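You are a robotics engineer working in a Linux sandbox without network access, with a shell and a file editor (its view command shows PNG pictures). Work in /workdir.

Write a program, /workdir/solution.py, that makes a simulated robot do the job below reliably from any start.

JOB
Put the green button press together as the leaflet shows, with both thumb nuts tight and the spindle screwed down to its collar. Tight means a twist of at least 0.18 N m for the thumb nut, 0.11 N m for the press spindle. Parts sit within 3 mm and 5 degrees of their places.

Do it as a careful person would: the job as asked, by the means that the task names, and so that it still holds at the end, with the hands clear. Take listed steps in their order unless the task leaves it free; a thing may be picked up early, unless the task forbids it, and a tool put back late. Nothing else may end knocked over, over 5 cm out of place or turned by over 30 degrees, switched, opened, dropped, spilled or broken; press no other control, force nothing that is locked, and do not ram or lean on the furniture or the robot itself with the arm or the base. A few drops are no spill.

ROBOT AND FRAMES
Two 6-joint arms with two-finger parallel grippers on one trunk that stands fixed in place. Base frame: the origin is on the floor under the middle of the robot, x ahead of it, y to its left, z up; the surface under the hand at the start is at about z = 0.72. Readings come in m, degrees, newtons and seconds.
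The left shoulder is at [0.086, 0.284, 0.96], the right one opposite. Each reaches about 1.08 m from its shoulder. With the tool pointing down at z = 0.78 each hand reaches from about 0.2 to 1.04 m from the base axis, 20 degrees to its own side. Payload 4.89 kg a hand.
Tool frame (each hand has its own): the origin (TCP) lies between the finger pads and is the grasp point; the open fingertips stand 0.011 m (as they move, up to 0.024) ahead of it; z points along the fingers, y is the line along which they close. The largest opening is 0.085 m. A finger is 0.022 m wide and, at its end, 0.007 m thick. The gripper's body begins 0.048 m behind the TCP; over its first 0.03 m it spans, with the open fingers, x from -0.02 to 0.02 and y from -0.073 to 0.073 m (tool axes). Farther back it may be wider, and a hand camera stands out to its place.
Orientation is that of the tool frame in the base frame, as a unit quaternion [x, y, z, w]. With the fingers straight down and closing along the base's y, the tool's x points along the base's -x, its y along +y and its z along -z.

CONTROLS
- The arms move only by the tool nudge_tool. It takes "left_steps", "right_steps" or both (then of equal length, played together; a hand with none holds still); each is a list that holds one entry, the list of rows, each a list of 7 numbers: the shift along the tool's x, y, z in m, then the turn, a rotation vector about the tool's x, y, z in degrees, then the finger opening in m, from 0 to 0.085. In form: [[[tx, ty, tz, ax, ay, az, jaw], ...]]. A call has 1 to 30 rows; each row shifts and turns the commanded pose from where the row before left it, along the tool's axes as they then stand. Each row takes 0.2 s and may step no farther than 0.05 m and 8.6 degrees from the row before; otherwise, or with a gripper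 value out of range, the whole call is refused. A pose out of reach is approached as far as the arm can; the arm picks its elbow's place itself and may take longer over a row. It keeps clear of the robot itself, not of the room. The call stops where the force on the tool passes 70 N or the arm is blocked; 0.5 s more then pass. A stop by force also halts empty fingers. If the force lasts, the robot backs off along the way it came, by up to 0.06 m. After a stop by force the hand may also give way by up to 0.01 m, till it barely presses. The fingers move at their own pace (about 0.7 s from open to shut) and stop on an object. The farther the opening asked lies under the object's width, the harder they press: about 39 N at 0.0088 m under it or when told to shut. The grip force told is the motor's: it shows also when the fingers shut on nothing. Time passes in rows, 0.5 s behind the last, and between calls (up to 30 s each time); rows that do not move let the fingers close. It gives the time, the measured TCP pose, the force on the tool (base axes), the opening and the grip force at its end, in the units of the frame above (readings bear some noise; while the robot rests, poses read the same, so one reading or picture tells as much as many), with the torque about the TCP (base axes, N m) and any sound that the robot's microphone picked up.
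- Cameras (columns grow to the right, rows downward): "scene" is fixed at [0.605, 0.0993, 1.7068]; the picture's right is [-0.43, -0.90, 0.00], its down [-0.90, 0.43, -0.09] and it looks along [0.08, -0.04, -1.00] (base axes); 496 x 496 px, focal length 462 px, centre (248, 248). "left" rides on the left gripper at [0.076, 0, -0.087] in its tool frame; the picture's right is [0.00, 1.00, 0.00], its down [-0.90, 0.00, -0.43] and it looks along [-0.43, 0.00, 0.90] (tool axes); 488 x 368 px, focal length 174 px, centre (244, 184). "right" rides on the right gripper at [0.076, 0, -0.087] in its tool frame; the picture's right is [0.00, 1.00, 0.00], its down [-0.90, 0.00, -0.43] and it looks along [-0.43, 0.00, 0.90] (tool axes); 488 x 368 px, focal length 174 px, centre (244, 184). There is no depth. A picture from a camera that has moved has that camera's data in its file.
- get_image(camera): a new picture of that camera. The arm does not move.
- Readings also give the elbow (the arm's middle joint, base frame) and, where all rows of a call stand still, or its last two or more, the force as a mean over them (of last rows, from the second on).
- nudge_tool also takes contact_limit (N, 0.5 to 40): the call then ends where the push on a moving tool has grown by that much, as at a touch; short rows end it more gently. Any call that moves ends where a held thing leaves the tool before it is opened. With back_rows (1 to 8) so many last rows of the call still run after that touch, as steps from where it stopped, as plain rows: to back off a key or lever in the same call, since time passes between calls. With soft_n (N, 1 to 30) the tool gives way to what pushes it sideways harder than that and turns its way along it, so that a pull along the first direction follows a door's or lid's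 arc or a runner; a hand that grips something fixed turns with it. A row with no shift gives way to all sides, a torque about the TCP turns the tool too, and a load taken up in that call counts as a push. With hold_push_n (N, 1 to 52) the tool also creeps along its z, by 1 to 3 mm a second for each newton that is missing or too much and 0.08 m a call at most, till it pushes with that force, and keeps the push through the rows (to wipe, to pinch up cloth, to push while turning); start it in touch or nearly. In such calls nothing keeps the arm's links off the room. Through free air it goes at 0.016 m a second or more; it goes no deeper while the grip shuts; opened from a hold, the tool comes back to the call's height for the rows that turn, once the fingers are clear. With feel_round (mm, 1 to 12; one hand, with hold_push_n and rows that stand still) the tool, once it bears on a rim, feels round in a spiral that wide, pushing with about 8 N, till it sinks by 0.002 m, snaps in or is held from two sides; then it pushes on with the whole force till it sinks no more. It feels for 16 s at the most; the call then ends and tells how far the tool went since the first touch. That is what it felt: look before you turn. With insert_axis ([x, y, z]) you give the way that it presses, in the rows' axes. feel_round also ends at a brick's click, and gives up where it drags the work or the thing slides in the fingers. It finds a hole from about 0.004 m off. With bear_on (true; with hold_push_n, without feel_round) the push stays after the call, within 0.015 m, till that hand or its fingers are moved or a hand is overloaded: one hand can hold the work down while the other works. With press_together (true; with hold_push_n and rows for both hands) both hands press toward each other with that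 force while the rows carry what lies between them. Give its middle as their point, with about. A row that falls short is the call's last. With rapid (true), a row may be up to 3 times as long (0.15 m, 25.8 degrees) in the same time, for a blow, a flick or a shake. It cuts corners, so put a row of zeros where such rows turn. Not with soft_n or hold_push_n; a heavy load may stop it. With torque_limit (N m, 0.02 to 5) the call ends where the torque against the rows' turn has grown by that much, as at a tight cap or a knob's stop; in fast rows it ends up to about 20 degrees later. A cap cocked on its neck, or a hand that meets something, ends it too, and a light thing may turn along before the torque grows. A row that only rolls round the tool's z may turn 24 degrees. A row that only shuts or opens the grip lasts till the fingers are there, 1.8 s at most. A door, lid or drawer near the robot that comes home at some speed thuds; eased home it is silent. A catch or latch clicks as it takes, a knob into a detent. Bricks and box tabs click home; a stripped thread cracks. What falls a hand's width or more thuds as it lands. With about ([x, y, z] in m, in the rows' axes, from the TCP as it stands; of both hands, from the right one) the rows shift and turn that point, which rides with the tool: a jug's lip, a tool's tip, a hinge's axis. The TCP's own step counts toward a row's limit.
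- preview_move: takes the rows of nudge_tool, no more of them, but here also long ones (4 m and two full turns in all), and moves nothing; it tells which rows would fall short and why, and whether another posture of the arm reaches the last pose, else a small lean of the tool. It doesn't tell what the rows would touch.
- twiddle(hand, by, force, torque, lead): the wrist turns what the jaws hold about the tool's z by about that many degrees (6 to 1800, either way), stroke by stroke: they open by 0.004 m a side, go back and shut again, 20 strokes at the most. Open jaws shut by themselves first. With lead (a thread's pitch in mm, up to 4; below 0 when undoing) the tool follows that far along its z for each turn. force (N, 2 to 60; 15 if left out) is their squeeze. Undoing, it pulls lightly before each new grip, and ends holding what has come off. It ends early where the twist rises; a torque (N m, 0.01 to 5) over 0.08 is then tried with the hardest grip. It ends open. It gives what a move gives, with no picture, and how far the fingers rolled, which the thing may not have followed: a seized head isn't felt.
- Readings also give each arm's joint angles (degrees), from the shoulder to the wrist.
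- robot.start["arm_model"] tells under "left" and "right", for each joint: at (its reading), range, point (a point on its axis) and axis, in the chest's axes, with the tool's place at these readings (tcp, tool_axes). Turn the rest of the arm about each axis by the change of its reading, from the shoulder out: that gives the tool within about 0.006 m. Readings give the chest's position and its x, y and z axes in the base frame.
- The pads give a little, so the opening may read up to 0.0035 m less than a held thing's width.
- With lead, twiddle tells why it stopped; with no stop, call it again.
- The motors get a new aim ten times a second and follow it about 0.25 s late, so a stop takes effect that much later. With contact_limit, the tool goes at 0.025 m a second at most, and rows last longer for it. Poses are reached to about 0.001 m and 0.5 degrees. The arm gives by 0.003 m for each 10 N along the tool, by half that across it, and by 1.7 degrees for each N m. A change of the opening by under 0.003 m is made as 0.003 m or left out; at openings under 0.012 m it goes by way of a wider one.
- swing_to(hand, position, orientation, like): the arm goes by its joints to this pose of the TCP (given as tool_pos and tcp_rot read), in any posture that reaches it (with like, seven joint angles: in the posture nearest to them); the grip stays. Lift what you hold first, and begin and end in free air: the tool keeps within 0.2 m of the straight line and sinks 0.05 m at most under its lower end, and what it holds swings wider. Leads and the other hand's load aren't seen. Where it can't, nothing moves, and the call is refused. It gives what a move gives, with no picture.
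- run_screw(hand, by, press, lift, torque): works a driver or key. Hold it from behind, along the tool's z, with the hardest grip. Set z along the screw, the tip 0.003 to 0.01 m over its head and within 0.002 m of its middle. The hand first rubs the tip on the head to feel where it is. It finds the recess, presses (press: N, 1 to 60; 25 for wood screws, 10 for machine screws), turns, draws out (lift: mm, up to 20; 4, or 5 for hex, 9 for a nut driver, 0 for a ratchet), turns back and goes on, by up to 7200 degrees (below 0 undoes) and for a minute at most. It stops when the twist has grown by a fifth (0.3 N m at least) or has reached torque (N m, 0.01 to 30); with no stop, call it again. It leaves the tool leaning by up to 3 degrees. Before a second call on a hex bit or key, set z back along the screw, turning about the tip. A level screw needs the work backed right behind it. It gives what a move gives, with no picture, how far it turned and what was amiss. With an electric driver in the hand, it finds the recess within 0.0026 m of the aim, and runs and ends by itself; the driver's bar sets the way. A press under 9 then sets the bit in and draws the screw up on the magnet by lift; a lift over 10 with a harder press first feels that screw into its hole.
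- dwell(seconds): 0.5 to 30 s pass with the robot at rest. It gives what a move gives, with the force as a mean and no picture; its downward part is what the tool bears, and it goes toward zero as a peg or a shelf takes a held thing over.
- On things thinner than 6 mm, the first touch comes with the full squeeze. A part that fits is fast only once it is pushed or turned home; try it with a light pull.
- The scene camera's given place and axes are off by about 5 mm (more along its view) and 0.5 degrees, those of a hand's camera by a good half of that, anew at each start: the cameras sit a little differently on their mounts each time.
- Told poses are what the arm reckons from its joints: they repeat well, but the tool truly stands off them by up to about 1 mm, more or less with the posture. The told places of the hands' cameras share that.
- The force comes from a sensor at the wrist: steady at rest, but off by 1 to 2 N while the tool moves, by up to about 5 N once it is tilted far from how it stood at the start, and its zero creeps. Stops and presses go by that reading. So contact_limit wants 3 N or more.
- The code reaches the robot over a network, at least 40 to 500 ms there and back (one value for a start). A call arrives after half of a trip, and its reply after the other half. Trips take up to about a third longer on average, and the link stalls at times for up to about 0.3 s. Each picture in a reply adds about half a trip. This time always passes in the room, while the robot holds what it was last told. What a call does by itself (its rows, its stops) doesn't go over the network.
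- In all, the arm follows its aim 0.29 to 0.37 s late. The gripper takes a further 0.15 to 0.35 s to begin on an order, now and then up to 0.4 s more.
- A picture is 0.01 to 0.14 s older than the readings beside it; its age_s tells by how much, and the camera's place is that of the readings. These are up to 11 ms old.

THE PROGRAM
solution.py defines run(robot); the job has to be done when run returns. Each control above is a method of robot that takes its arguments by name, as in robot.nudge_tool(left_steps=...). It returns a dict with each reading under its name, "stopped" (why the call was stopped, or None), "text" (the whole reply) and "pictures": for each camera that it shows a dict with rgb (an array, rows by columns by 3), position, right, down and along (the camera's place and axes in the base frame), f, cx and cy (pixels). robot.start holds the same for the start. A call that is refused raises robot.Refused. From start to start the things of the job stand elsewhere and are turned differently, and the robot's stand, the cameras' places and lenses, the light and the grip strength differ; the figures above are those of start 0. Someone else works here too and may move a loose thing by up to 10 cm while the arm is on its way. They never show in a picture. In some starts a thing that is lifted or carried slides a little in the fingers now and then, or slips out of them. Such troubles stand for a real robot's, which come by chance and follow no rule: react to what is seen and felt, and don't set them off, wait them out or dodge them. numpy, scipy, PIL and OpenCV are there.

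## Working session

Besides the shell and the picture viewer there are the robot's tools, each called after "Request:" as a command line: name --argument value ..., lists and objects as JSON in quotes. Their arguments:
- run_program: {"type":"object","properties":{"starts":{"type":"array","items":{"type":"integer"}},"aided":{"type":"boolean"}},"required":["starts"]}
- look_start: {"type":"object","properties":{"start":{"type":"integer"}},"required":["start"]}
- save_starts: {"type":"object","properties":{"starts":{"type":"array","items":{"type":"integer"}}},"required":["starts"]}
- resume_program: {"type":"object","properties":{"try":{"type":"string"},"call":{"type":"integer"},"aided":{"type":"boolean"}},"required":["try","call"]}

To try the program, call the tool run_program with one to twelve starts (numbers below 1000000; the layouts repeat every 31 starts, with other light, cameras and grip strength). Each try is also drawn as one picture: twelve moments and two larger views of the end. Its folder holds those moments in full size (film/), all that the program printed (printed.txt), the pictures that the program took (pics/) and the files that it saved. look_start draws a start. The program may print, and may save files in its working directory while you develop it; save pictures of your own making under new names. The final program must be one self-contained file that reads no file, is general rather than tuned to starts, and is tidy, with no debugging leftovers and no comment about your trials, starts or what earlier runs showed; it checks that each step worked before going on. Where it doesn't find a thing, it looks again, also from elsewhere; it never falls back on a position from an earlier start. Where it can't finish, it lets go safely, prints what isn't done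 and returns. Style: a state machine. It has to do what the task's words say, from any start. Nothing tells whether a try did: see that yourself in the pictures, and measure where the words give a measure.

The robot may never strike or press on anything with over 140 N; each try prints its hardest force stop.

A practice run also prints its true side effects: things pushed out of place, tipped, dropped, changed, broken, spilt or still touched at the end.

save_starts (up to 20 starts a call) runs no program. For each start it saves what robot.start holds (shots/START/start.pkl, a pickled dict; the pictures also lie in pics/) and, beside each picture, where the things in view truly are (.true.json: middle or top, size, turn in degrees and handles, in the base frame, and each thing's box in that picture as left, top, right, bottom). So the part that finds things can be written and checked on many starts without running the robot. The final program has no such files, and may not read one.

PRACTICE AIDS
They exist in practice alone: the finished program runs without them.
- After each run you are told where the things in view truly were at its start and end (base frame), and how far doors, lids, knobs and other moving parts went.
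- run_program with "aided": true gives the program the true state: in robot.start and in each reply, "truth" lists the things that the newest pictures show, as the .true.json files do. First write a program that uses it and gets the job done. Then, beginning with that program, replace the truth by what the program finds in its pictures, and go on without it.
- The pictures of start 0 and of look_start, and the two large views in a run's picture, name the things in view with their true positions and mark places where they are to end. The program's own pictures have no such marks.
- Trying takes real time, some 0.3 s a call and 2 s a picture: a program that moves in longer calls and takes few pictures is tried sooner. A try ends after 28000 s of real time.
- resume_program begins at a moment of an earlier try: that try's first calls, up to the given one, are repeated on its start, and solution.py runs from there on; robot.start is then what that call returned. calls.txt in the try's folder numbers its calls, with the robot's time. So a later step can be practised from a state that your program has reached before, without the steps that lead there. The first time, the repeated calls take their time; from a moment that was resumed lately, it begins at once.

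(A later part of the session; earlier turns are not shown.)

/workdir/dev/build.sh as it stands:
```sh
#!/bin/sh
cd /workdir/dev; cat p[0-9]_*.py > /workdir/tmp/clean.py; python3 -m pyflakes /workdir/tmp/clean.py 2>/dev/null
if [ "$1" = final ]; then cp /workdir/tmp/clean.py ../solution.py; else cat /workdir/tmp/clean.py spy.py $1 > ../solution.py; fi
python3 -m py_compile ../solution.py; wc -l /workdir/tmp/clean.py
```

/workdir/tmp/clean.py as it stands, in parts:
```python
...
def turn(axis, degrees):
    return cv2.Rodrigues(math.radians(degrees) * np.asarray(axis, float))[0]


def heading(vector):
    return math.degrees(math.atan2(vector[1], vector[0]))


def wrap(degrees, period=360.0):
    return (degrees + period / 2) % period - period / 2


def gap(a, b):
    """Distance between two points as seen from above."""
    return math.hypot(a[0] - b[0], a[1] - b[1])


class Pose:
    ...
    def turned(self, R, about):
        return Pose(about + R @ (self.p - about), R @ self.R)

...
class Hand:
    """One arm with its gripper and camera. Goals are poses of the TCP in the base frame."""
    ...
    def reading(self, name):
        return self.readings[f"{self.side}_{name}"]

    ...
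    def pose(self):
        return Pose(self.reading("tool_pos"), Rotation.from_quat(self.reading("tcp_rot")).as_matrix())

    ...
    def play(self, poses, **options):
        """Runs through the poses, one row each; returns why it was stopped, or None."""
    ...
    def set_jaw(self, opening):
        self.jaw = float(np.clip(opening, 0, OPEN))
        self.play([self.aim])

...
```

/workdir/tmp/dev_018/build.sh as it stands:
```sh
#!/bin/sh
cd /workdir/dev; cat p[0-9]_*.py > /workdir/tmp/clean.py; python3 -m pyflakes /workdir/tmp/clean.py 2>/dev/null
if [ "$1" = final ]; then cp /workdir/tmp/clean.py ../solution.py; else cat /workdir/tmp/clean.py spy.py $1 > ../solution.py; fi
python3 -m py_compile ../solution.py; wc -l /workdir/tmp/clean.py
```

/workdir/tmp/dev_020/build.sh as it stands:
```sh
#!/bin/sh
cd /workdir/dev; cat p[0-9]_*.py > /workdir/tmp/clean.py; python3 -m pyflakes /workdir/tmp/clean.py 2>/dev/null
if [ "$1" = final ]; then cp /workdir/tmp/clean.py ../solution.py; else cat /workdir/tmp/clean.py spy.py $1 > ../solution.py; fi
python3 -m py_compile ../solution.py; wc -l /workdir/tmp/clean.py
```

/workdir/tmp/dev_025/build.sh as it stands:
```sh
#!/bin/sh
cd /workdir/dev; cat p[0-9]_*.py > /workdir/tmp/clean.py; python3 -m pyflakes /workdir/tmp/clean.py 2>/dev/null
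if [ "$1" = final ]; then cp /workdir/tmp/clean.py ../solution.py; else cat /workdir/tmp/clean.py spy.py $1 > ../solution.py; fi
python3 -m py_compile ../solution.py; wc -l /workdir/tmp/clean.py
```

```bash
cd /workdir; for s in 342 343 345 369; do echo "#### $s"; cat runs/031_start$s/printed.txt; done; tail -50 runs/031_start341/log.txt | cut -c1-150
```

```text
#### 342
Setback: the ram plate slipped out of the fingers.
thumb nut lean 8 grip 39.0 twist at 1,2,3,4,6,8 deg [-0.09 -0.01  0.04 -0.08 -0.22 -0.19]
thumb nut lean 8 grip 38.5 twist at 1,2,3,4,6,8 deg [-0.06  0.09  0.09  0.18  0.19  0.27]
press spindle lean 0 grip 39.1 twist at 1,2,3,4,6,8 deg [0.5  0.65 0.76 0.98 1.24 1.39]
The press is put together.
#### 343
Setback: the thumb nut is not where it was.
thumb nut lean 8 grip 30.7 twist at 1,2,3,4,6,8 deg [ 0.1   0.07  0.02  0.05  0.01 -0.  ]
thumb nut lean 8 grip 30.7 twist at 1,2,3,4,6,8 deg [0.2  0.19 0.24 0.21 0.19 0.16]
press spindle lean 0 grip 30.9 twist at 1,2,3,4,6,8 deg [0.19 0.19 0.42 0.65 0.57 0.51]
The press is put together.
#### 345
Setback: the die spring slipped out of the fingers.
Setback: the jaws missed the press bridge.
Setback: the press bridge slipped out of the fingers.
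thumb nut lean 8 grip 41.3 twist at 1,2,3,4,6,8 deg [-0.08 -0.08 -0.16 -0.11  0.03  0.18]
thumb nut lean 8 grip 41.2 twist at 1,2,3,4,6,8 deg [ 0.11  0.08  0.07  0.06  0.02 -0.02]
press spindle lean 0 grip 36.3 twist at 1,2,3,4,6,8 deg [0.46 0.39 0.36 0.35 0.14 0.4 ]
The press is put together.
#### 369
thumb nut lean 32 grip 34.7 twist at 1,2,3,4,6,8 deg [-0.02 -0.03 -0.05  0.06  0.13  0.11]
thumb nut lean 32 grip 34.2 twist at 1,2,3,4,6,8 deg [0.16 0.17 0.15 0.06 0.08 0.06]
press spindle lean 40 grip 33.7 twist at 1,2,3,4,6,8 deg [0.18 0.24 0.43 0.59 0.5  0.23]
The press is put together.
    455 t1092 l 3  p(784.4 137.1 877.8) F(-1.1 1.1 2.2) M[-0.12, -0.14, 0.03] w43.2 
    456 t1094 l 1  p(783.8 136.7 878.0) F(-3.2 -1.0 2.3) M[-0.27, 0.1, -0.07] w29.6 
    457 t1095 l 1  p(783.7 136.8 878.0) F(-1.9 -2.5 1.9) M[-0.13, 0.0, 0.06] w29.2 
    458 t1096 l 3  p(783.7 136.8 877.9) F(-3.3 -2.7 2.8) M[-0.08, -0.07, -0.03] w29.2 
    459 t1098 l 3  p(783.7 136.8 877.9) F(-1.3 -2.2 1.8) M[-0.02, -0.08, -0.02] w29.2 
    460 t1099 l 1  p(783.6 136.9 877.9) F(-1.9 -2.0 1.8) M[-0.11, -0.02, 0.06] w29.2 
    461 t1100 l 3  p(783.6 136.9 877.9) F(-2.5 -2.3 2.2) M[-0.24, 0.04, -0.02] w29.2 
    462 t1102 l 3  p(783.7 136.9 877.9) F(-1.7 -2.8 2.1) M[0.09, -0.14, -0.08] w29.2 
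    463 t1102 l 1  p(783.6 137.1 877.9) F(-2.1 -2.8 1.9) M[-0.01, -0.03, 0.16] w29.2 
    464 t1104 l 3  p(783.6 137.1 877.9) F(-1.4 -2.4 2.1) M[0.08, -0.15, 0.09] w29.2 
    465 t1106 l 3  p(783.7 137.1 877.9) F(-2.7 -2.5 2.3) M[-0.11, -0.04, -0.01] w29.2 
    466 t1106 l 1  p(783.6 137.1 877.9) F(-1.8 -3.0 1.6) M[-0.13, -0.01, 0.23] w29.2 
    467 t1108 l 3  p(783.6 137.1 877.9) F(-0.6 -3.1 1.9) M[-0.15, -0.04, 0.17] w28.7 
    468 t1109 l 3  p(783.6 137.1 877.9) F(-1.5 -3.5 1.4) M[-0.18, 0.1, 0.09] w28.7 
    469 t1110 l 1  p(783.8 137.0 877.8) F(-2.6 -3.1 2.9) M[-0.01, 0.14, 0.29] w28.7 
    470 t1112 l 3  p(783.8 137.0 877.8) F(-1.3 -3.6 2.6) M[0.06, -0.01, 0.16] w29.2 
    471 t1113 l 3  p(783.8 137.0 877.8) F(-0.1 -3.3 2.2) M[-0.13, -0.03, 0.14] w29.2 
    472 t1114 l 1  p(783.7 137.3 877.7) F(-1.5 -2.6 1.5) M[-0.09, -0.04, 0.38] w29.2 
    473 t1116 l 3  p(783.7 137.3 877.7) F(-0.4 -2.6 1.8) M[-0.13, 0.16, 0.23] w29.2 
    474 t1117 l 3  p(783.7 137.3 877.7) F(-2.1 -2.8 2.3) M[-0.04, 0.08, 0.18] w29.2 
    475 t1118 l 1  p(783.7 137.2 877.7) F(0.1 0.2 2.2) M[0.01, 0.03, 0.02] w38.4 
    476 t1120 l 3  p(784.0 137.1 917.5) F(-0.3 0.5 1.9) M[-0.03, -0.02, 0.01] w38.4 
    477 t1125 l 21  p(783.8 75.6 937.6) F(-0.5 1.2 1.7) M[-0.15, -0.05, 0.02] w60.4 
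    478 t1127 l 3  p(783.8 75.6 928.1) F(-0.7 0.7 2.0) M[-0.11, -0.08, 0.04] w60.4 
    479 t1129 l 4 {'contact_limit': 8} p(784.0 75.6 898.1) F(-1.5 -0.5 2.4) M[0.07, -0.2, 0.03] w60.4 
    480 t1130 l 3  p(784.0 75.6 898.0) F(-1.0 -0.3 1.9) M[0.06, -0.12, 0.03] w60.4 
    481 t1132 l 3  p(783.9 75.6 898.0) F(-0.9 -0.2 2.0) M[0.04, -0.11, 0.03] w60.4 
    482 t1134 l 1  p(784.5 75.2 898.6) F(2.7 -1.5 3.1) M[0.03, -0.05, 0.03] w46.7 
    483 t1135 l 1  p(784.5 75.2 898.6) F(2.4 -1.9 3.2) M[0.08, -0.08, 0.23] w46.7 
    484 t1136 l 3  p(784.5 75.2 898.6) F(2.4 -1.4 3.0) M[0.0, -0.09, 0.21] w46.7 
    485 t1137 l 3  p(784.5 75.2 898.6) F(2.6 -1.5 3.0) M[0.03, -0.04, 0.22] w46.7 
    486 t1138 l 1  p(784.6 75.3 898.5) F(2.5 -1.9 3.6) M[0.05, -0.09, 0.66] w46.7 
    487 t1140 l 3  p(784.6 75.3 898.5) F(2.6 -1.6 3.2) M[0.0, -0.09, 0.64] w46.7 
    488 t1141 l 3  p(784.6 75.3 898.5) F(2.8 -1.6 3.7) M[0.02, -0.05, 0.65] w46.7 
    489 t1142 l 1  p(784.7 75.5 898.5) F(3.1 -1.5 3.4) M[0.03, -0.15, 0.67] w46.7 
    490 t1144 l 3  p(784.7 75.5 898.5) F(3.3 -1.7 3.9) M[0.05, -0.12, 0.65] w46.7 
    491 t1145 l 3  p(784.7 75.6 898.5) F(3.0 -1.5 3.7) M[0.04, -0.14, 0.66] w46.7 
    492 t1146 l 1  p(785.0 75.7 898.4) F(2.8 -1.2 2.4) M[-0.07, -0.22, 0.66] w46.7 
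    493 t1148 l 3  p(785.0 75.7 898.4) F(2.9 -1.2 2.5) M[-0.06, -0.2, 0.63] w46.7 
    494 t1149 l 3  p(785.0 75.7 898.4) F(3.1 -1.0 2.1) M[-0.08, -0.17, 0.66] w46.7 
    495 t1150 l 1  p(785.3 76.2 898.4) F(3.9 -0.4 2.3) M[-0.08, -0.11, 0.66] w46.7 
    496 t1151 l 3  p(785.3 76.2 898.4) F(3.9 -0.6 2.5) M[-0.06, -0.13, 0.63] w46.7 
    497 t1153 l 3  p(785.3 76.2 898.4) F(3.7 -0.2 2.3) M[-0.11, -0.17, 0.59] w46.7 
    498 t1154 l 1  p(785.0 75.8 898.4) F(3.1 -0.5 1.5) M[-0.02, -0.08, 0.61] w46.7 
    499 t1155 l 3  p(785.0 75.8 898.4) F(2.6 -0.3 1.3) M[-0.05, -0.14, 0.61] w46.7 
    500 t1156 l 3  p(785.0 75.8 898.4) F(2.7 -0.9 1.8) M[0.04, -0.14, 0.57] w46.7 
    501 t1158 l 1  p(784.6 75.9 898.2) F(-0.8 0.7 1.7) M[-0.09, -0.09, 0.01] w54.7 
    502 t1159 l 3  p(783.9 76.1 938.3) F(-1.3 0.4 1.3) M[-0.03, -0.17, 0.0] w54.7 
== finish call 502 step 10
    503 t1164 l 17  p(419.9 449.9 1019.3) F(-0.6 0.7 2.1) M[-0.08, -0.07, 0.02] w54.7 
```

```bash
cd /workdir; cat dev/e11.py; cat dev/p4_plan.py; sed -n 268,276p runs/031_start341/calls.txt | cut -c1-200; ls runs/031_start341/pics | tail -3; cat shots/0/pics/*left*.true.json | head -c 1500
```

```text
_choose = Job.choose
def choose(self):
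    if len(self.mounted) >= 2: return self.finish
    return _choose(self)
Job.choose = choose
_init = Job.__init__
def init(self, robot):
    robot.start['pictures'] = {s: robot.get_image(camera=s)['pictures'][s] for s in ('left', 'right')}
    _init(self, robot)
Job.__init__ = init


# ---------------------------------------------------------------- planning

Place = namedtuple("Place", "pose rise drop")
Reach = namedtuple("Reach", "cost tool part opening rise")
Transfer = namedtuple("Transfer", "cost hand grip pick put")
Stroke = namedtuple("Stroke", "cost hand grip yaw sweep")


class Planner:
    """Chooses hands and grips that reach, and that keep clear of the given things.

    A Place is a pose for a part, the upright way (rise) that leads to it, and how far it may drop there.
    A Reach is the tool's pose for a part's pose; a Stroke is a clockwise sweep that starts at yaw.
    """
    LIFT, PLAY, MARGIN, GRAZING = 0.06, 0.013, 0.001, -0.003

    def __init__(self, hands, things, fine=False, margin=MARGIN, top=0.0):
        self.hands, self.things, self.fine, self.margin = hands, things, fine, margin
        self.points = np.vstack([t.skin for t in things] + [np.zeros((1, 3))])
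        self.tree = cKDTree(self.points)
        self.walls = [t for t in things if t.shape is LEAFLET]
        self.ceiling = 0.02 + max([TABLE + BASE.height, top]
                                  + [t.skin[:, 2].max() for t in things if t.shape is not LEAFLET])

    def strain(self, hand, reach):
        """What it costs the arm to work there; endless where it can't."""
        tilt = reach.tool.tilt(-Z)
        if tilt > 80 or any(gap(reach.tool.p, h.rest.p) < 0.3 for h in self.hands if h is not hand):
            return math.inf
        slack, roll, wrist = hand.posture(reach.tool)
        slack = min(slack, hand.posture(reach.tool.shifted(reach.rise * Z)).slack)
        if slack < (0.0025 if self.fine else 0.006) or roll > 163:
            return math.inf
        if self.tree.query(wrist, distance_upper_bound=hand.HOUSING)[0].min() < math.inf:
            return math.inf
        return tilt / 60 + (tilt / 60) ** 2 + 20 * max(0, 0.025 - slack) - 0.5 * slack + 0.2 + 0.4 * (roll / 180) ** 2

    def crowding(self, reach, near):
        """What it costs to come close to other things on the way down; endless within the margin."""
        body = gripper(round(reach.opening, 3))
        room = math.inf
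        for share in (0, 0.15, 0.3, 0.45, 0.7, 1):
            room = min(room, body.room(reach.tool.shifted(share * reach.rise * Z), near))
            if room < self.margin:
                return math.inf
        return 120 * max(0, 0.007 - room)

    def near(self, point):
        return self.points[np.linalg.norm(self.points[:, :2] - point[:2], axis=1) < 0.33]

    def best(self, hand, reaches, bound=math.inf):
        best, near = None, self.near(reaches[0].part.p)
        for reach in sorted((r._replace(cost=r.cost + self.strain(hand, r)) for r in reaches), key=lambda r: r.cost):
            if reach.cost >= bound:
                break
            cost = reach.cost + self.crowding(reach, near)
            if cost < bound:
                best, bound = reach._replace(cost=cost), cost
        return best

    def pick(self, hand, grip, thing):
        """A plate may be taken askew, if it has room to swing square as the jaws close."""
        part, reaches = thing.shape, []
        skews = [0] if part.round else [0, 15, -15, 30, -30]
        for spin, skew in itertools.product(part.spins(self.fine), skews):
            pose = thing.pose @ spin
            pose = pose.turned(turn(pose.R @ Z, skew), (pose @ grip.pose).p)
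            slant = math.radians(abs(skew))
            opening = grip.width / math.cos(slant) + 2 * PAD * math.tan(slant) + self.PLAY
            reaches.append(Reach(abs(skew) / 15, pose @ grip.pose, pose, opening, self.LIFT))
        best = self.best(hand, reaches)
        if best and best.opening > grip.width + self.PLAY + 1e-6:
            if any(Thing(part, best.part).overlaps(t, -0.003) for t in self.things):
                return self.best(hand, reaches[::len(skews)])
        return best

    def picks(self, thing):
        """All ways to take the thing up, the best first."""
        picks = []
        for grip, hand in itertools.product(thing.shape.grips(self.fine), self.hands):
            pick = self.pick(hand, grip, thing)
            if pick:
                picks.append(Transfer(grip.cost + pick.cost, hand, grip, pick, None))
        return sorted(picks, key=lambda p: p.cost)

    def put(self, hand, grip, part, place, bound=math.inf):
        reaches, opening = [], max(grip.width, part.width) + self.PLAY
        for spin, drop in itertools.product(part.spins(self.fine), np.linspace(0, place.drop, 4 if place.drop else 1)):
            pose = (place.pose @ spin).shifted(drop * Z)
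            reaches.append(Reach(20 * drop, pose @ grip.pose, pose, opening, place.rise - drop))
        return self.best(hand, reaches, bound)

    def transfer(self, picks, part, place):
        """The best of the picks for bringing the part to the place."""
        best, bound = None, math.inf
        for pick in picks:
            put = pick.cost < bound and self.put(pick.hand, pick.grip, part, place, bound - pick.cost)
            if put:
                bound = pick.cost + put.cost
                best = pick._replace(cost=bound, put=put)
        return best

    def stroke(self, thing):
        """The best way to turn a nut or knob: the hand leans only where it could not reach otherwise."""
        part, strokes = thing.shape, []
        near = self.near(thing.pose.p)
        for lean in (0, 8, 16, 24, 32, 40):
            for hand, grip in itertools.product(self.hands, [part.grip(*part.holds[0, :2], a) for a in (lean, -lean)]):
                costs = []
                for yaw in range(0, -360, -15):
                    pose = Pose(thing.pose.p, turn(Z, yaw))
                    reach = Reach(0, pose @ grip, pose, part.width + self.PLAY, 0.02)
                    cost = self.strain(hand, reach)
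                    costs.append(cost + self.crowding(reach, near) if cost < math.inf else cost)
                strokes += [Stroke(max((costs * 2)[k:k + 1 + sweep // 15]) + 120 / sweep, hand, grip, -15 * k, sweep)
                            for k in range(24) for sweep in (60, 120, 180)]
        best = min(strokes, key=lambda s: s.cost)
        return best if best.cost < math.inf else None

    def free_places(self, part, rest, bench):
        """Roomy places on the table before the press, for the part in that rest."""
        taken = cKDTree(self.points[:, :2])
        spots = list(itertools.product(np.arange(-0.25, -0.12, 0.02), np.arange(-0.14, 0.15, 0.02), [0]))
        for yaw in (180, 135, 225, 90, 270)[:len(part.yaws(rest))]:
            poses = [bench @ Pose(spot, turn(Z, yaw)) @ rest for spot in spots]
            rooms = [min(0.1, taken.query(pose(part.skin[::7])[:, :2])[0].min()) - 0.05 * gap(spot, (-0.19, 0))
                     for pose, spot in zip(poses, spots)]
            if max(rooms) > 0.005:
                yield Place(poses[np.argmax(rooms)], self.LIFT, 0)

    def down_to(self, hand, tool):
        """The pose as near to this one as the open hand can come from above, with room to spare."""
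        pose = self.aloft(hand, tool)
        while pose.p[2] > tool.p[2] + 0.005:
            lower = pose.shifted(-0.01 * Z)
            if gripper(OPEN).room(lower, self.near(lower.p)) < 0.02 or hand.posture(lower).slack < 0.005:
                break
            pose = lower
        return pose

    def aloft(self, hand, tool):
        """The pose raised over all that stands on the table, and drawn back into reach and off the leaflets."""
        body = np.vstack([gripper(0.03).corners, gripper(OPEN).corners] + ([hand.load.skin] if hand.load else []))
        lowest = min(tool(body)[:, 2].min(), hand.posture(tool).wrist[0, 2] - hand.HOUSING)
        tool = tool.shifted(max(0, self.ceiling - lowest) * Z)
        back = -turn(Z, heading(tool.p - hand.shoulder))[:, 0]
        for pose in (tool.shifted(back * d) for d in np.arange(0, 0.3, 0.004)):
            if hand.posture(pose).slack > 0.005 and all(
                    w.shape.solids[0].depth_outside(w.pose.inverse()(pose(body))).min() > 0.02 for w in self.walls):
                return pose
        return tool

    def route(self, hand, goal):
        """Waypoints from where the hand is, up and across to above the goal."""
        start = self.aloft(hand, hand.aim)
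        return [start] + [self.aloft(hand, p) for p in hand.between(start, self.aloft(hand, goal), 0.04, 7)]
268 610.8 s nudge_tool
269 617.6 s nudge_tool
270 619.5 s nudge_tool
271 620.9 s nudge_tool
272 623.3 s nudge_tool
273 623.5 s get_image
274 625.4 s nudge_tool
275 625.5 s get_image
276 630.1 s nudge_tool
473_left.png
475_left.json
475_left.png
{"time_s": 0.0, "things": [{"name": "lower die", "centre": [0.739, -0.137, 0.737], "size": [0.034, 0.034, 0.034], "yaw": 42.0, "tilt": 0, "foot_top_z": [0.72, 0.754], "box": [0, 180, 15, 196]}, {"name": "die ring", "centre": [0.644, 0.135, 0.731], "size": [0.038, 0.038, 0.022], "yaw": -59.0, "tilt": 0, "foot_top_z": [0.72, 0.742], "box": [98, 134, 126, 155]}, {"name": "die spring", "centre": [0.683, 0.302, 0.746], "size": [0.024, 0.024, 0.052], "yaw": 93.0, "tilt": 0, "foot_top_z": [0.72, 0.772], "box": [187, 156, 205, 176]}, {"name": "die spring", "centre": [0.646, 0.219, 0.746], "size": [0.024, 0.024, 0.052], "yaw": -175.0, "tilt": 0, "foot_top_z": [0.72, 0.772], "box": [138, 138, 163, 157]}, {"name": "ram plate", "centre": [0.794, 0.283, 0.726], "size": [0.16, 0.036, 0.012], "yaw": -91.0, "tilt": 0, "foot_top_z": [0.72, 0.732], "box": [160, 199, 230, 215]}, {"name": "upper die", "centre": [0.616, 0.052, 0.737], "size": [0.03, 0.03, 0.034], "yaw": -95.0, "tilt": 0, "foot_top_z": [0.72, 0.754], "box": [43, 122, 74, 140]}, {"name": "press bridge", "centre": [0.917, 0.165, 0.73], "size": [0.16, 0.036, 0.02], "yaw": 114.0, "tilt": 0, "foot_top_z": [0.72, 0.74], "box": [127, 237, 187, 258]}, {"name": "thumb nut", "centre": [0.897, -0.154, 0.727], "size": [0.03, 0.03, 0.015], "yaw": 64.0, "tilt": 0, "foot_top_z": [0.72, 0.735], "box": [25, 236, 41, 246]}, {"name": "thumb nut", "centre": [0.615, -0.137, 0.727], "size": [0.03, 0.03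, 0.015], "yaw": 125.0, "tilt": 0, "foot_top_z": [0
```

```bash
cd /workdir; cat > dev/e13.py <<'EOF'

def run(robot):
    readings = dict(robot.start)
    hands = [Hand(robot, readings, s) for s in ('left', 'right')]
    hand = min(hands, key=lambda h: h.pose.p[2])
    def nut():
        r = robot.get_image(camera=hand.side)
        things = r['truth']['things'] if isinstance(r['truth'], dict) else r['truth']
        return min((t for t in things if t['name'] == 'thumb nut'), key=lambda t: gap(t['centre'], hand.pose.p))
    n = nut(); print(n)
    c = np.array(n['centre']); start = hand.pose; hand.jaw = 0
    tool = lambda a: start.turned(turn(Z, -a), c)
    def say(what):
        M = (np.array(hand.reading('moment')) + np.cross(hand.pose.p - c, hand.reading('contact_force')))[2]
        print(f"{what}: tool {wrap(heading(start.R[:,1]) - heading(hand.pose.R[:,1])):.1f} nut {nut()['yaw']} M {hand.reading('moment')[2]:.2f} Mnut {M:.2f} grip {hand.reading('gripper_force')}")
    say('begin')
    for k in range(3):
        for a in (15, 30, 45):
            hand.play([tool(b) for b in np.arange(a - 13.5, a + 1, 1.5)]); say(f'snug {k} {a}')
        hand.set_jaw(0.038); say('open'); hand.play([tool(a) for a in np.linspace(45, 0, 8)]); hand.set_jaw(0)
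    hand.set_jaw(0.038); hand.play([tool(a) for a in np.linspace(0, 45, 8)]); say('open'); hand.set_jaw(0)
    for a in range(42, -20, -3):
        hand.play([tool(a + 1.5), tool(a)]); say(f'undo {a}')
    hand.set_jaw(0.038); say('open')
EOF
dev/build.sh e13.py; grep -n "the torque grew" runs/031_start342/log.txt | cut -c1-140
```

```text
1580 /workdir/tmp/clean.py
332:    257 t576 r 24 {'torque_limit': 0.21} p(734.7 -34.8 875.7) F(-0.4 -0.9 0.1) M[0.12, -0.1, -0.19] w29.2 stopped in row 9 (right hand):
336:    261 t582 r 30 {'torque_limit': 0.21} p(734.2 -34.8 875.6) F(-1.0 -0.7 -0.1) M[0.07, -0.04, -0.21] w29.2 stopped in row 3 (right hand
423:    341 t810 l 24 {'torque_limit': 0.21} p(735.2 84.7 875.8) F(-2.4 -1.2 0.8) M[0.04, -0.25, -0.24] w28.8 stopped in row 9 (left hand): 
427:    345 t816 l 30 {'torque_limit': 0.21} p(734.8 85.5 876.0) F(-0.5 -1.5 0.6) M[0.15, -0.19, -0.07] w29.2 stopped in row 2 (left hand): 
497:    408 t1002 l 24 {'torque_limit': 0.2} p(733.8 23.7 898.0) F(-0.9 -0.5 0.4) M[0.14, -0.1, -0.09] w46.4 stopped in row 24 (left hand): 
501:    412 t1012 l 30 {'torque_limit': 0.2} p(734.5 25.4 898.3) F(-1.8 -0.8 0.1) M[0.08, -0.19, 0.05] w46.8 stopped in row 3 (left hand): t
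```

Request:
resume_program --try "031_start341" --call 268 --aided true

```text
start 341: the program ran to its end; ended at 691 s after 80 calls; force stops 0; side effects: none; picture: runs/032_start341/film.png
truly, at the start (base frame, m): lower die middle [0.739, -0.137, 0.737], turned 42.0 degrees; die ring middle [0.644, 0.135, 0.731], turned -59.0 degrees; die spring middle [0.683, 0.302, 0.746], turned 93.0 degrees; die spring middle [0.646, 0.219, 0.746], turned -175.0 degrees; ram plate middle [0.794, 0.283, 0.726], turned -91.0 degrees; upper die middle [0.616, 0.052, 0.737], turned -95.0 degrees; press bridge middle [0.917, 0.165, 0.73], turned 114.0 degrees; thumb nut middle [0.897, -0.154, 0.727], turned 64.0 degrees; thumb nut middle [0.615, -0.137, 0.727], turned 125.0 degrees; press spindle middle [0.707, 0.03, 0.736], turned -30.0 degrees; large flower button middle [0.705, -0.319, 0.724], turned 106.0 degrees; press base middle [0.785, 0.075, 0.788], turned -90.0 degrees; large flower button middle [0.789, -0.321, 0.724], turned -125.0 degrees; spindle block middle [0.875, -0.055, 0.74], turned -90.0 degrees
truly, at the end (base frame, m): lower die middle [0.785, 0.075, 0.749], turned 65.0 degrees; die ring middle [0.785, 0.075, 0.767], turned -83.0 degrees; die spring middle [0.786, 0.135, 0.768], turned 88.0 degrees; die spring middle [0.785, 0.015, 0.768], turned 166.0 degrees; ram plate middle [0.785, 0.075, 0.8], turned 90.0 degrees; upper die middle [0.785, 0.076, 0.799], turned -94.0 degrees; press bridge middle [0.785, 0.075, 0.842], turned 90.0 degrees; thumb nut middle [0.785, 0.015, 0.856], turned -133.0 degrees; thumb nut middle [0.615, -0.137, 0.727], turned 125.0 degrees; press spindle middle [0.707, 0.03, 0.736], turned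 -30.0 degrees; press base middle [0.785, 0.075, 0.788], turned -90.0 degrees; spindle block middle [0.875, -0.055, 0.74], turned -90.0 degrees; press leaflet middle [1.08, 0.086, 0.853], turned -90.0 degrees; large flower button middle [0.876, -0.32, 0.724], turned 4.0 degrees; brooch back middle [0.69, -0.44, 0.735], turned -95.0 degrees; brooch back middle [0.69, -0.505, 0.735], turned 4.0 degrees
{'name': 'thumb nut', 'centre': [0.785, 0.015, 0.855], 'size': [0.03, 0.03, 0.015], 'yaw': -169.0, 'tilt': 0, 'foot_top_z': [0.848, 0.863]}
begin: tool 0.0 nut -169.0 M -0.16 Mnut -0.16 grip 23.5
snug 0 15: tool 14.2 nut -170.0 M 0.13 Mnut 0.13 grip 23.4
snug 0 30: tool 28.8 nut -171.0 M 0.30 Mnut 0.30 grip 24.3
snug 0 45: tool 44.1 nut -172.0 M 0.16 Mnut 0.16 grip 24.1
open: tool 44.4 nut -172.0 M 0.02 Mnut 0.02 grip 0.2
snug 1 15: tool 14.1 nut -172.0 M 0.15 Mnut 0.15 grip 24.0
snug 1 30: tool 28.8 nut -173.0 M 0.34 Mnut 0.34 grip 23.2
snug 1 45: tool 44.2 nut -173.0 M 0.17 Mnut 0.17 grip 23.2
open: tool 44.3 nut -173.0 M 0.01 Mnut 0.01 grip 0.0
snug 2 15: tool 14.2 nut -173.0 M 0.17 Mnut 0.17 grip 23.4
snug 2 30: tool 28.6 nut -174.0 M 0.37 Mnut 0.37 grip 23.6
snug 2 45: tool 44.1 nut -174.0 M 0.18 Mnut 0.18 grip 23.8
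open: tool 44.4 nut -174.0 M 0.01 Mnut 0.01 grip 0.1
open: tool 44.4 nut -174.0 M 0.00 Mnut 0.00 grip 0.0
undo 42: tool 41.9 nut -174.0 M -0.24 Mnut -0.24 grip 23.6
undo 39: tool 38.9 nut -173.0 M -0.21 Mnut -0.21 grip 23.6
undo 36: tool 36.0 nut -173.0 M -0.20 Mnut -0.20 grip 23.8
undo 33: tool 32.8 nut -173.0 M -0.16 Mnut -0.16 grip 23.8
undo 30: tool 29.8 nut -173.0 M -0.12 Mnut -0.12 grip 23.1
undo 27: tool 26.6 nut -173.0 M -0.07 Mnut -0.07 grip 23.9
undo 24: tool 23.9 nut -173.0 M -0.22 Mnut -0.22 grip 24.1
undo 21: tool 21.0 nut -172.0 M -0.34 Mnut -0.34 grip 23.3
undo 18: tool 18.1 nut -170.0 M -0.30 Mnut -0.30 grip 24.3
undo 15: tool 15.0 nut -167.0 M -0.23 Mnut -0.23 grip 23.7
undo 12: tool 11.8 nut -164.0 M -0.13 Mnut -0.13 grip 23.5
undo 9: tool 9.0 nut -161.0 M -0.14 Mnut -0.14 grip 24.3
undo 6: tool 5.5 nut -157.0 M -0.10 Mnut -0.10 grip 23.7
undo 3: tool 2.8 nut -155.0 M -0.07 Mnut -0.07 grip 23.9
undo 0: tool -0.4 nut -151.0 M -0.07 Mnut -0.07 grip 23.9
undo -3: tool -3.4 nut -148.0 M -0.06 Mnut -0.06 grip 24.4
undo -6: tool -6.6 nut -145.0 M -0.04 Mnut -0.04 grip 23.6
undo -9: tool -9.3 nut -142.0 M -0.03 Mnut -0.03 grip 23.8
undo -12: tool -12.4 nut -139.0 M -0.03 Mnut -0.03 grip 24.0
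undo -15: tool -15.2 nut -136.0 M -0.03 Mnut -0.03 grip 23.7
undo -18: tool -18.6 nut -133.0 M -0.01 Mnut -0.01 grip 24.0
open: tool -18.6 nut -133.0 M 0.00 Mnut 0.00 grip 0.0
```

```bash
cd /workdir; cat dev/p1_shapes.py
```

```text
# ---------------------------------------------------------------- shapes (mm, z up from the underside)

class Prism:
    """A convex outline (counterclockwise) drawn up from z0 to z1; a cylinder if it has a radius."""

    def __init__(self, outline, z0, z1, trust=1.0, radius=None):
        self.outline = np.array(outline, float) / 1000
        self.z0, self.z1, self.trust = z0 / 1000, z1 / 1000, trust
        self.radius = radius and radius / 1000
        self.middle = self.outline.mean(0)
        sides = np.roll(self.outline, -1, 0) - self.outline
        out = np.c_[sides[:, 1], -sides[:, 0], np.zeros(len(sides))]
        out /= np.linalg.norm(out, axis=1, keepdims=True)
        self.normals = np.vstack([out, Z, -Z])
        self.offsets = np.r_[(out[:, :2] * self.outline).sum(1), self.z1, -self.z0]
        self.corners = np.vstack([np.c_[self.outline, np.full(len(sides), z)] for z in (self.z0, self.z1)])

    def depth_outside(self, points):
        return (points @ self.normals.T - self.offsets).max(-1)

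    def hides(self, points, eye, grown):
        start = points @ self.normals.T - self.offsets - grown
        rate = (eye - points) @ self.normals.T
        cross = -start / np.where(np.abs(rate) < 1e-9, 1e-9, rate)
        enter = np.where(rate < 0, cross, 0).max(1)
        leave = np.where(rate >= 0, cross, 1).min(1)
        return enter < leave

    def rim(self, z):
        """Points along the outline at a height, with their tangents."""
        if self.radius:
            count = int(np.clip(self.radius * 2400, 14, 44))
            a = np.arange(count) * 2 * np.pi / count
            flat = self.middle + self.radius * np.c_[np.cos(a), np.sin(a)]
            along = np.c_[-np.sin(a), np.cos(a)]
        else:
            flat, along = [], []
            for a, b in zip(self.outline, np.roll(self.outline, -1, 0)):
                length = np.linalg.norm(b - a)
                count = max(1, round(length / 0.005))
                flat += [a + (b - a) * (k + 1) / (count + 1) for k in range(count)]
                along += [(b - a) / length] * count
        return np.c_[flat, np.full(len(flat), z)], np.c_[along, np.zeros(len(flat))]

    def skin(self):
        """Points all over the surface."""
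        heights = np.linspace(self.z0, self.z1, min(25, 2 + int((self.z1 - self.z0) / 0.008)))
        low, high = self.outline.min(0), self.outline.max(0)
        xs, ys = (np.linspace(a, b, min(25, 2 + int((b - a) / 0.007))) for a, b in zip(low, high))
        ends = np.array(list(itertools.product(xs, ys, (self.z0, self.z1))))
        return np.vstack([self.rim(z)[0] for z in heights] + [ends[self.depth_outside(ends) < 1e-6]])

    def flanks(self, eye):
        """Points along the two sides that stand out as seen from the eye."""
        to_eye = eye[:2] - self.middle
        far = np.linalg.norm(to_eye)
        if self.radius and far > 1.3 * self.radius:
            a = math.atan2(to_eye[1], to_eye[0]) + np.array([1, -1]) * math.acos(self.radius / far)
            flat = self.middle + self.radius * np.c_[np.cos(a), np.sin(a)]
        elif self.radius:
            flat = np.zeros((0, 2))
        else:
            facing = self.normals[:-2] @ eye > self.offsets[:-2]
            flat = self.outline[facing != np.roll(facing, 1)]
        heights = np.linspace(self.z0, self.z1, max(1, round((self.z1 - self.z0) / 0.004)) + 2)[1:-1]
        return np.array([(*f, z) for f in flat for z in heights]).reshape(-1, 3)


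def polygon(radius, sides, x=0.0):
    a = np.arange(sides) * 2 * np.pi / sides
    return np.c_[x + radius * np.cos(a), radius * np.sin(a)]


def rod(diameter, z0, z1, x=0.0, trust=1.0):
    return Prism(polygon(diameter / 2, 16, x), z0, z1, trust, diameter / 2)


def box(x0, x1, y0, y1, z0, z1):
    return Prism([(x0, y0), (x1, y0), (x1, y1), (x0, y1)], z0, z1)


def slab(length, width, z1):
    return box(-length / 2, length / 2, -width / 2, width / 2, 0, z1)


class Shape:
    """Solid prisms, and bores whose rims show as further edges.

    sure is the share of its edges that pictures must bear out, inner the trust in edges inside its outline,
    and rests are the ways it can lie on the table, the usual one first.
    """

    def __init__(self, name, solids, bores=(), sure=0.45, inner=1.0, rests=(Pose(),)):
        self.name, self.solids, self.bores = name, solids, bores
        self.sure, self.inner, self.rests = sure, inner, list(rests)
        self.height = max(s.z1 for s in solids)
        self.round = all(s.radius for s in solids)
        skin = np.vstack([s.skin() for s in solids])
        self.skin = skin[~self.in_bores(skin, 1e-6)]
        rims = [(*s.rim(z), share * s.trust, 0)
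                for s in solids for z, share in ((s.z1, 1.0), (s.z0, 0.4))]
        rims += [(*b.rim(z), b.trust, facing) for b in bores for z, facing in ((b.z1, 1), (b.z0, -1))]
        self.points = np.vstack([r[0] for r in rims])
        self.tangents = np.vstack([r[1] for r in rims])
        self.trust = np.concatenate([np.full(len(r[0]), r[2]) for r in rims])
        self.facing = np.concatenate([np.full(len(r[0]), r[3]) for r in rims])

    def hides(self, points, eye, grown=-0.0003):
        return np.any([s.hides(points, eye, grown) for s in self.solids], axis=0)

    def in_bores(self, points, grown):
        return np.any([np.zeros(len(points))] + [b.depth_outside(points) < grown for b in self.bores], axis=0)

    def contains(self, points, deep):
        """Whether any of the points lies that deep in its material."""
        points = points[~self.in_bores(points, deep)]
        return any((s.depth_outside(points) < -deep).any() for s in self.solids)

    def resting(self, tilt):
        """The pose in which it lies on the table over the origin, with its axis tilted."""
        R = turn(Y, -tilt)
        return Pose((-R[0, 2] * self.height / 2, 0, -(self.skin @ R[2]).min()), R)

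    def yaws(self, rest):
        """The turns about the vertical that make it look different."""
        upright = abs(rest.R[2, 2]) > 0.999
        if self.round:
            return [0] if upright else range(0, 360, 10)
        return range(-60, 61, 3) if self is LEAFLET else range(0, 180 if upright else 360, 3)

    def edges(self, eye):
        """The edges that show from the eye (own frame): points, tangents and how far to trust them."""
        flanks = [(s.flanks(eye), 0.6 * s.trust) for s in self.solids]
        front = self.facing * (eye[2] - self.points[:, 2]) >= 0
        points = np.vstack([self.points[front]] + [f for f, _ in flanks])
        tangents = np.vstack([self.tangents[front]] + [np.tile(Z, (len(f), 1)) for f, _ in flanks])
        trust = np.concatenate([self.trust[front]] + [np.full(len(f), t) for f, t in flanks])
        if self.inner < 1:
            trust = trust * np.where(self.hides(points, 2 * points - eye), self.inner, 1)
        shown = ~self.hides(points, eye)
        return points[shown], tangents[shown], trust[shown]


Grip = namedtuple("Grip", "cost pose width")


class Part(Shape):
    """A shape that is handled. A hold is a width and two heights between which the jaws may take it there.

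    The first hold is the usual one, the others are for a part that is hard to get at.
    """

    def __init__(self, name, solids, bores, holds, tilts=(0,), reversible=False, **looks):
        super().__init__(name, solids, bores, **looks)
        self.holds, self.reversible = np.array(holds) / 1000, reversible
        self.width = self.holds[0, 0]
        self.rests = [self.resting(tilt) for tilt in tilts]
        self.flip = Pose(self.height * Z, turn(Y, 180))

    @functools.lru_cache(maxsize=None)
    def spins(self, fine):
        """The turns that leave it as it is."""
        spins = [Pose(R=turn(Z, a)) for a in range(0, 360, 180 if not self.round else 3 if fine else 15)]
        return spins + [self.flip @ spin for spin in spins if self.reversible]

    @staticmethod
    def grip(width, low, lean, along=0.0):
        """The tool's pose in the part's frame, with the pads' lowest corner at the height low."""
        side, R = math.copysign(1, lean), tool_axes(0, lean)
        ahead = 0.019 * abs(lean) / 90 - PAD
        if abs(lean) > 40:
            ahead = min(ahead, width / 2 - 0.003 + 2 * PAD * R[0, 0])
        return Pose((along + side * ahead, 0, low) - R @ (side * PAD, 0, fingertip(width)), R)

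    @functools.lru_cache(maxsize=None)
    def grips(self, fine):
        """The ways to hold it: from the top, from the bottom, or end to end."""
        leans = range(-88, 89, 2) if fine else [0] + [s * a for a in LEANS for s in (1, -1)]
        grips = []
        for (rank, (width, low, high)), lean in itertools.product(enumerate(self.holds[:None if fine else 1]), leans):
            for along in [0] if self.round else (0, 0.02, -0.02, 0.045, -0.045):
                cost = rank + abs(lean) / (200 if self.round else 40) + 40 * abs(along)
                grips.append(Grip(cost, self.grip(width, low, lean, along), width))
                if len(self.rests) > 1 and not self.reversible:
                    pose = self.flip @ self.grip(width, self.height - high + 0.002, lean, along)
                    grips.append(Grip(cost + 1, pose, width))
        if self.round and self.height < 0.06:
            tool = (0.006 - fingertip(self.height)) * X + self.height / 2 * Z
            grips += [Grip(1, Pose(tool, np.c_[side * Y, side * Z, X]), self.height) for side in (1, -1)]
        return [g for g in grips if gripper(round(g.width, 3) + 0.004).distance(g.pose, self.skin) > 0]


LEANS = (8, 16, 24, 32, 40, 45, 50, 60, 72, 84)
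POSTS, PAD = (-60, 60), 0.011
BASE = Shape("press base",
             [slab(176, 90, 22)] + [rod(12, 22, 112, x, 0.5) for x in POSTS]
             + [rod(7.5, 112, 135.5, x, 0.5) for x in POSTS], [rod(26, 10, 22)])
BLOCK = Shape("spindle block", [slab(60, 60, 40)], [rod(13, 0, 40)])
LEAFLET = Shape("leaflet", [Prism([(0, 0), (193, 0), (193, 265)], 0, 420)], sure=0.35,
                rests=[Pose((0, 0.21, 0), turn(X, 90))])
LOWER_DIE = Part("lower die", [rod(24, 0, 10, trust=0.3), rod(34, 10, 24, trust=0.7), rod(24.5, 24, 33.5)], [],
                 [(34, 12, 24), (24.5, 25, 33.5)], (0, 90, 180), sure=0.38)
RING = Part("die ring", [rod(38, 0, 21.5)], [rod(25, 0, 21.5)], [(38, 4, 21), (38, 11, 21)], (0, 90),
            reversible=True)
SPRING = Part("die spring", [rod(23.5, 0, 52)], [rod(12.5, 0, 52)], [(24, 35, 52), (24, 15, 52)], (0, 90),
              reversible=True, sure=0.4)
RAM = Part("ram plate", [slab(160, 36, 12)], [rod(20, 0, 12)] + [rod(12.5, 0, 12, x) for x in POSTS],
           [(36, 2.5, 12)], sure=0.55)
UPPER_DIE = Part("upper die", [rod(18, 0, 23.5), rod(29.5, 23.5, 33.5)], [], [(30, 22, 33), (18, 2, 22)],
                 (0, 76, 180), inner=0.4)
BRIDGE = Part("press bridge", [slab(160, 36, 16), rod(25.5, 16, 20)],
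              [rod(13, 0, 20)] + [rod(8.5, 0, 16, x) for x in POSTS], [(36, 3, 16)], (0, 90, 180),
              sure=0.55)
NUT = Part("thumb nut", [rod(16, 0, 5.5), rod(29.5, 5.5, 15)], [rod(7, 0, 15)], [(30, 4, 15)], (0, 90, 180))
SPINDLE = Part("press spindle", [rod(7.5, 0, 22), rod(10, 22, 34), rod(21.5, 34, 39), rod(13, 39, 61),
                                 rod(43, 61, 75.5)], [], [(47, 58, 75), (21.5, 26, 50)], (72, 180),
               sure=0.3, inner=0.1)
SPINDLE.rests[0] = SPINDLE.rests[0].shifted(0.0005 * Z)


def fingertip(opening):
    """How far the fingertips stand ahead of the TCP: they swing on links as they close."""
    return math.sqrt(0.0572 ** 2 - (opening / 2 - 0.005) ** 2) - 0.0322


class Gripper:
    """The hand's body at an opening, in the tool frame; its prisms are drawn along the tool's x."""

    def __init__(self, opening):
        half, tip = opening * 500, fingertip(opening) * 1000
        knuckle = 56 + 0.4 * half
        self.in_view = [box(-36, 36, -90, -48, -20, 20)]
        for side in (1, -1):
            for outline, depth in (
                    ([(half, tip), (half + 7.5, tip), (half + 8, tip - 38), (half, tip - 38)], 11),
                    ([(half + 7, tip - 12), (half + 28, tip - 41), (half + 7, tip - 50)], 8),
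                    ([(half + 1, tip - 39), (half + 30, tip - 41), (knuckle, -70), (knuckle, -92), (10, -92)], 20)):
                self.in_view.append(Prism([(side * y, z) for y, z in outline][::-side], -depth, depth))
        solids = [(s, self.to_tool) for s in self.in_view + [box(-22, 22, -128, -90, -56, -38),
                                                             box(-16, 16, -130, -80, 38, 98)]]
        solids.append((Prism(polygon(42, 12), -300, -80), np.asarray))
        self.normals = np.vstack([framed(s.normals) for s, framed in solids])
        self.corners = np.vstack([framed(s.corners) for s, framed in solids])
        self.offsets = np.concatenate([s.offsets for s, _ in solids])
        self.firsts = np.cumsum([0] + [len(s.offsets) for s, _ in solids[:-1]])

    @staticmethod
    def to_tool(points):
        return points[:, [2, 0, 1]]

    def distance(self, tool, points):
        """The least distance to the points, 0.03 at most."""
        local = tool.inverse()(points)
        local = local[(np.abs(local[:, :2]) < 0.13).all(1) & (local[:, 2] < 0.055)]
        return np.maximum.reduceat(local @ self.normals.T - self.offsets, self.firsts, axis=1).min(initial=0.03)

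    def room(self, tool, points):
        """The least distance to the table and the points."""
        over_table = tool(self.corners)[:, 2].min() - TABLE
        return min(over_table, self.distance(tool, points)) if over_table > 0 else -math.inf


@functools.lru_cache(maxsize=None)
def gripper(opening):
    return Gripper(opening)
```

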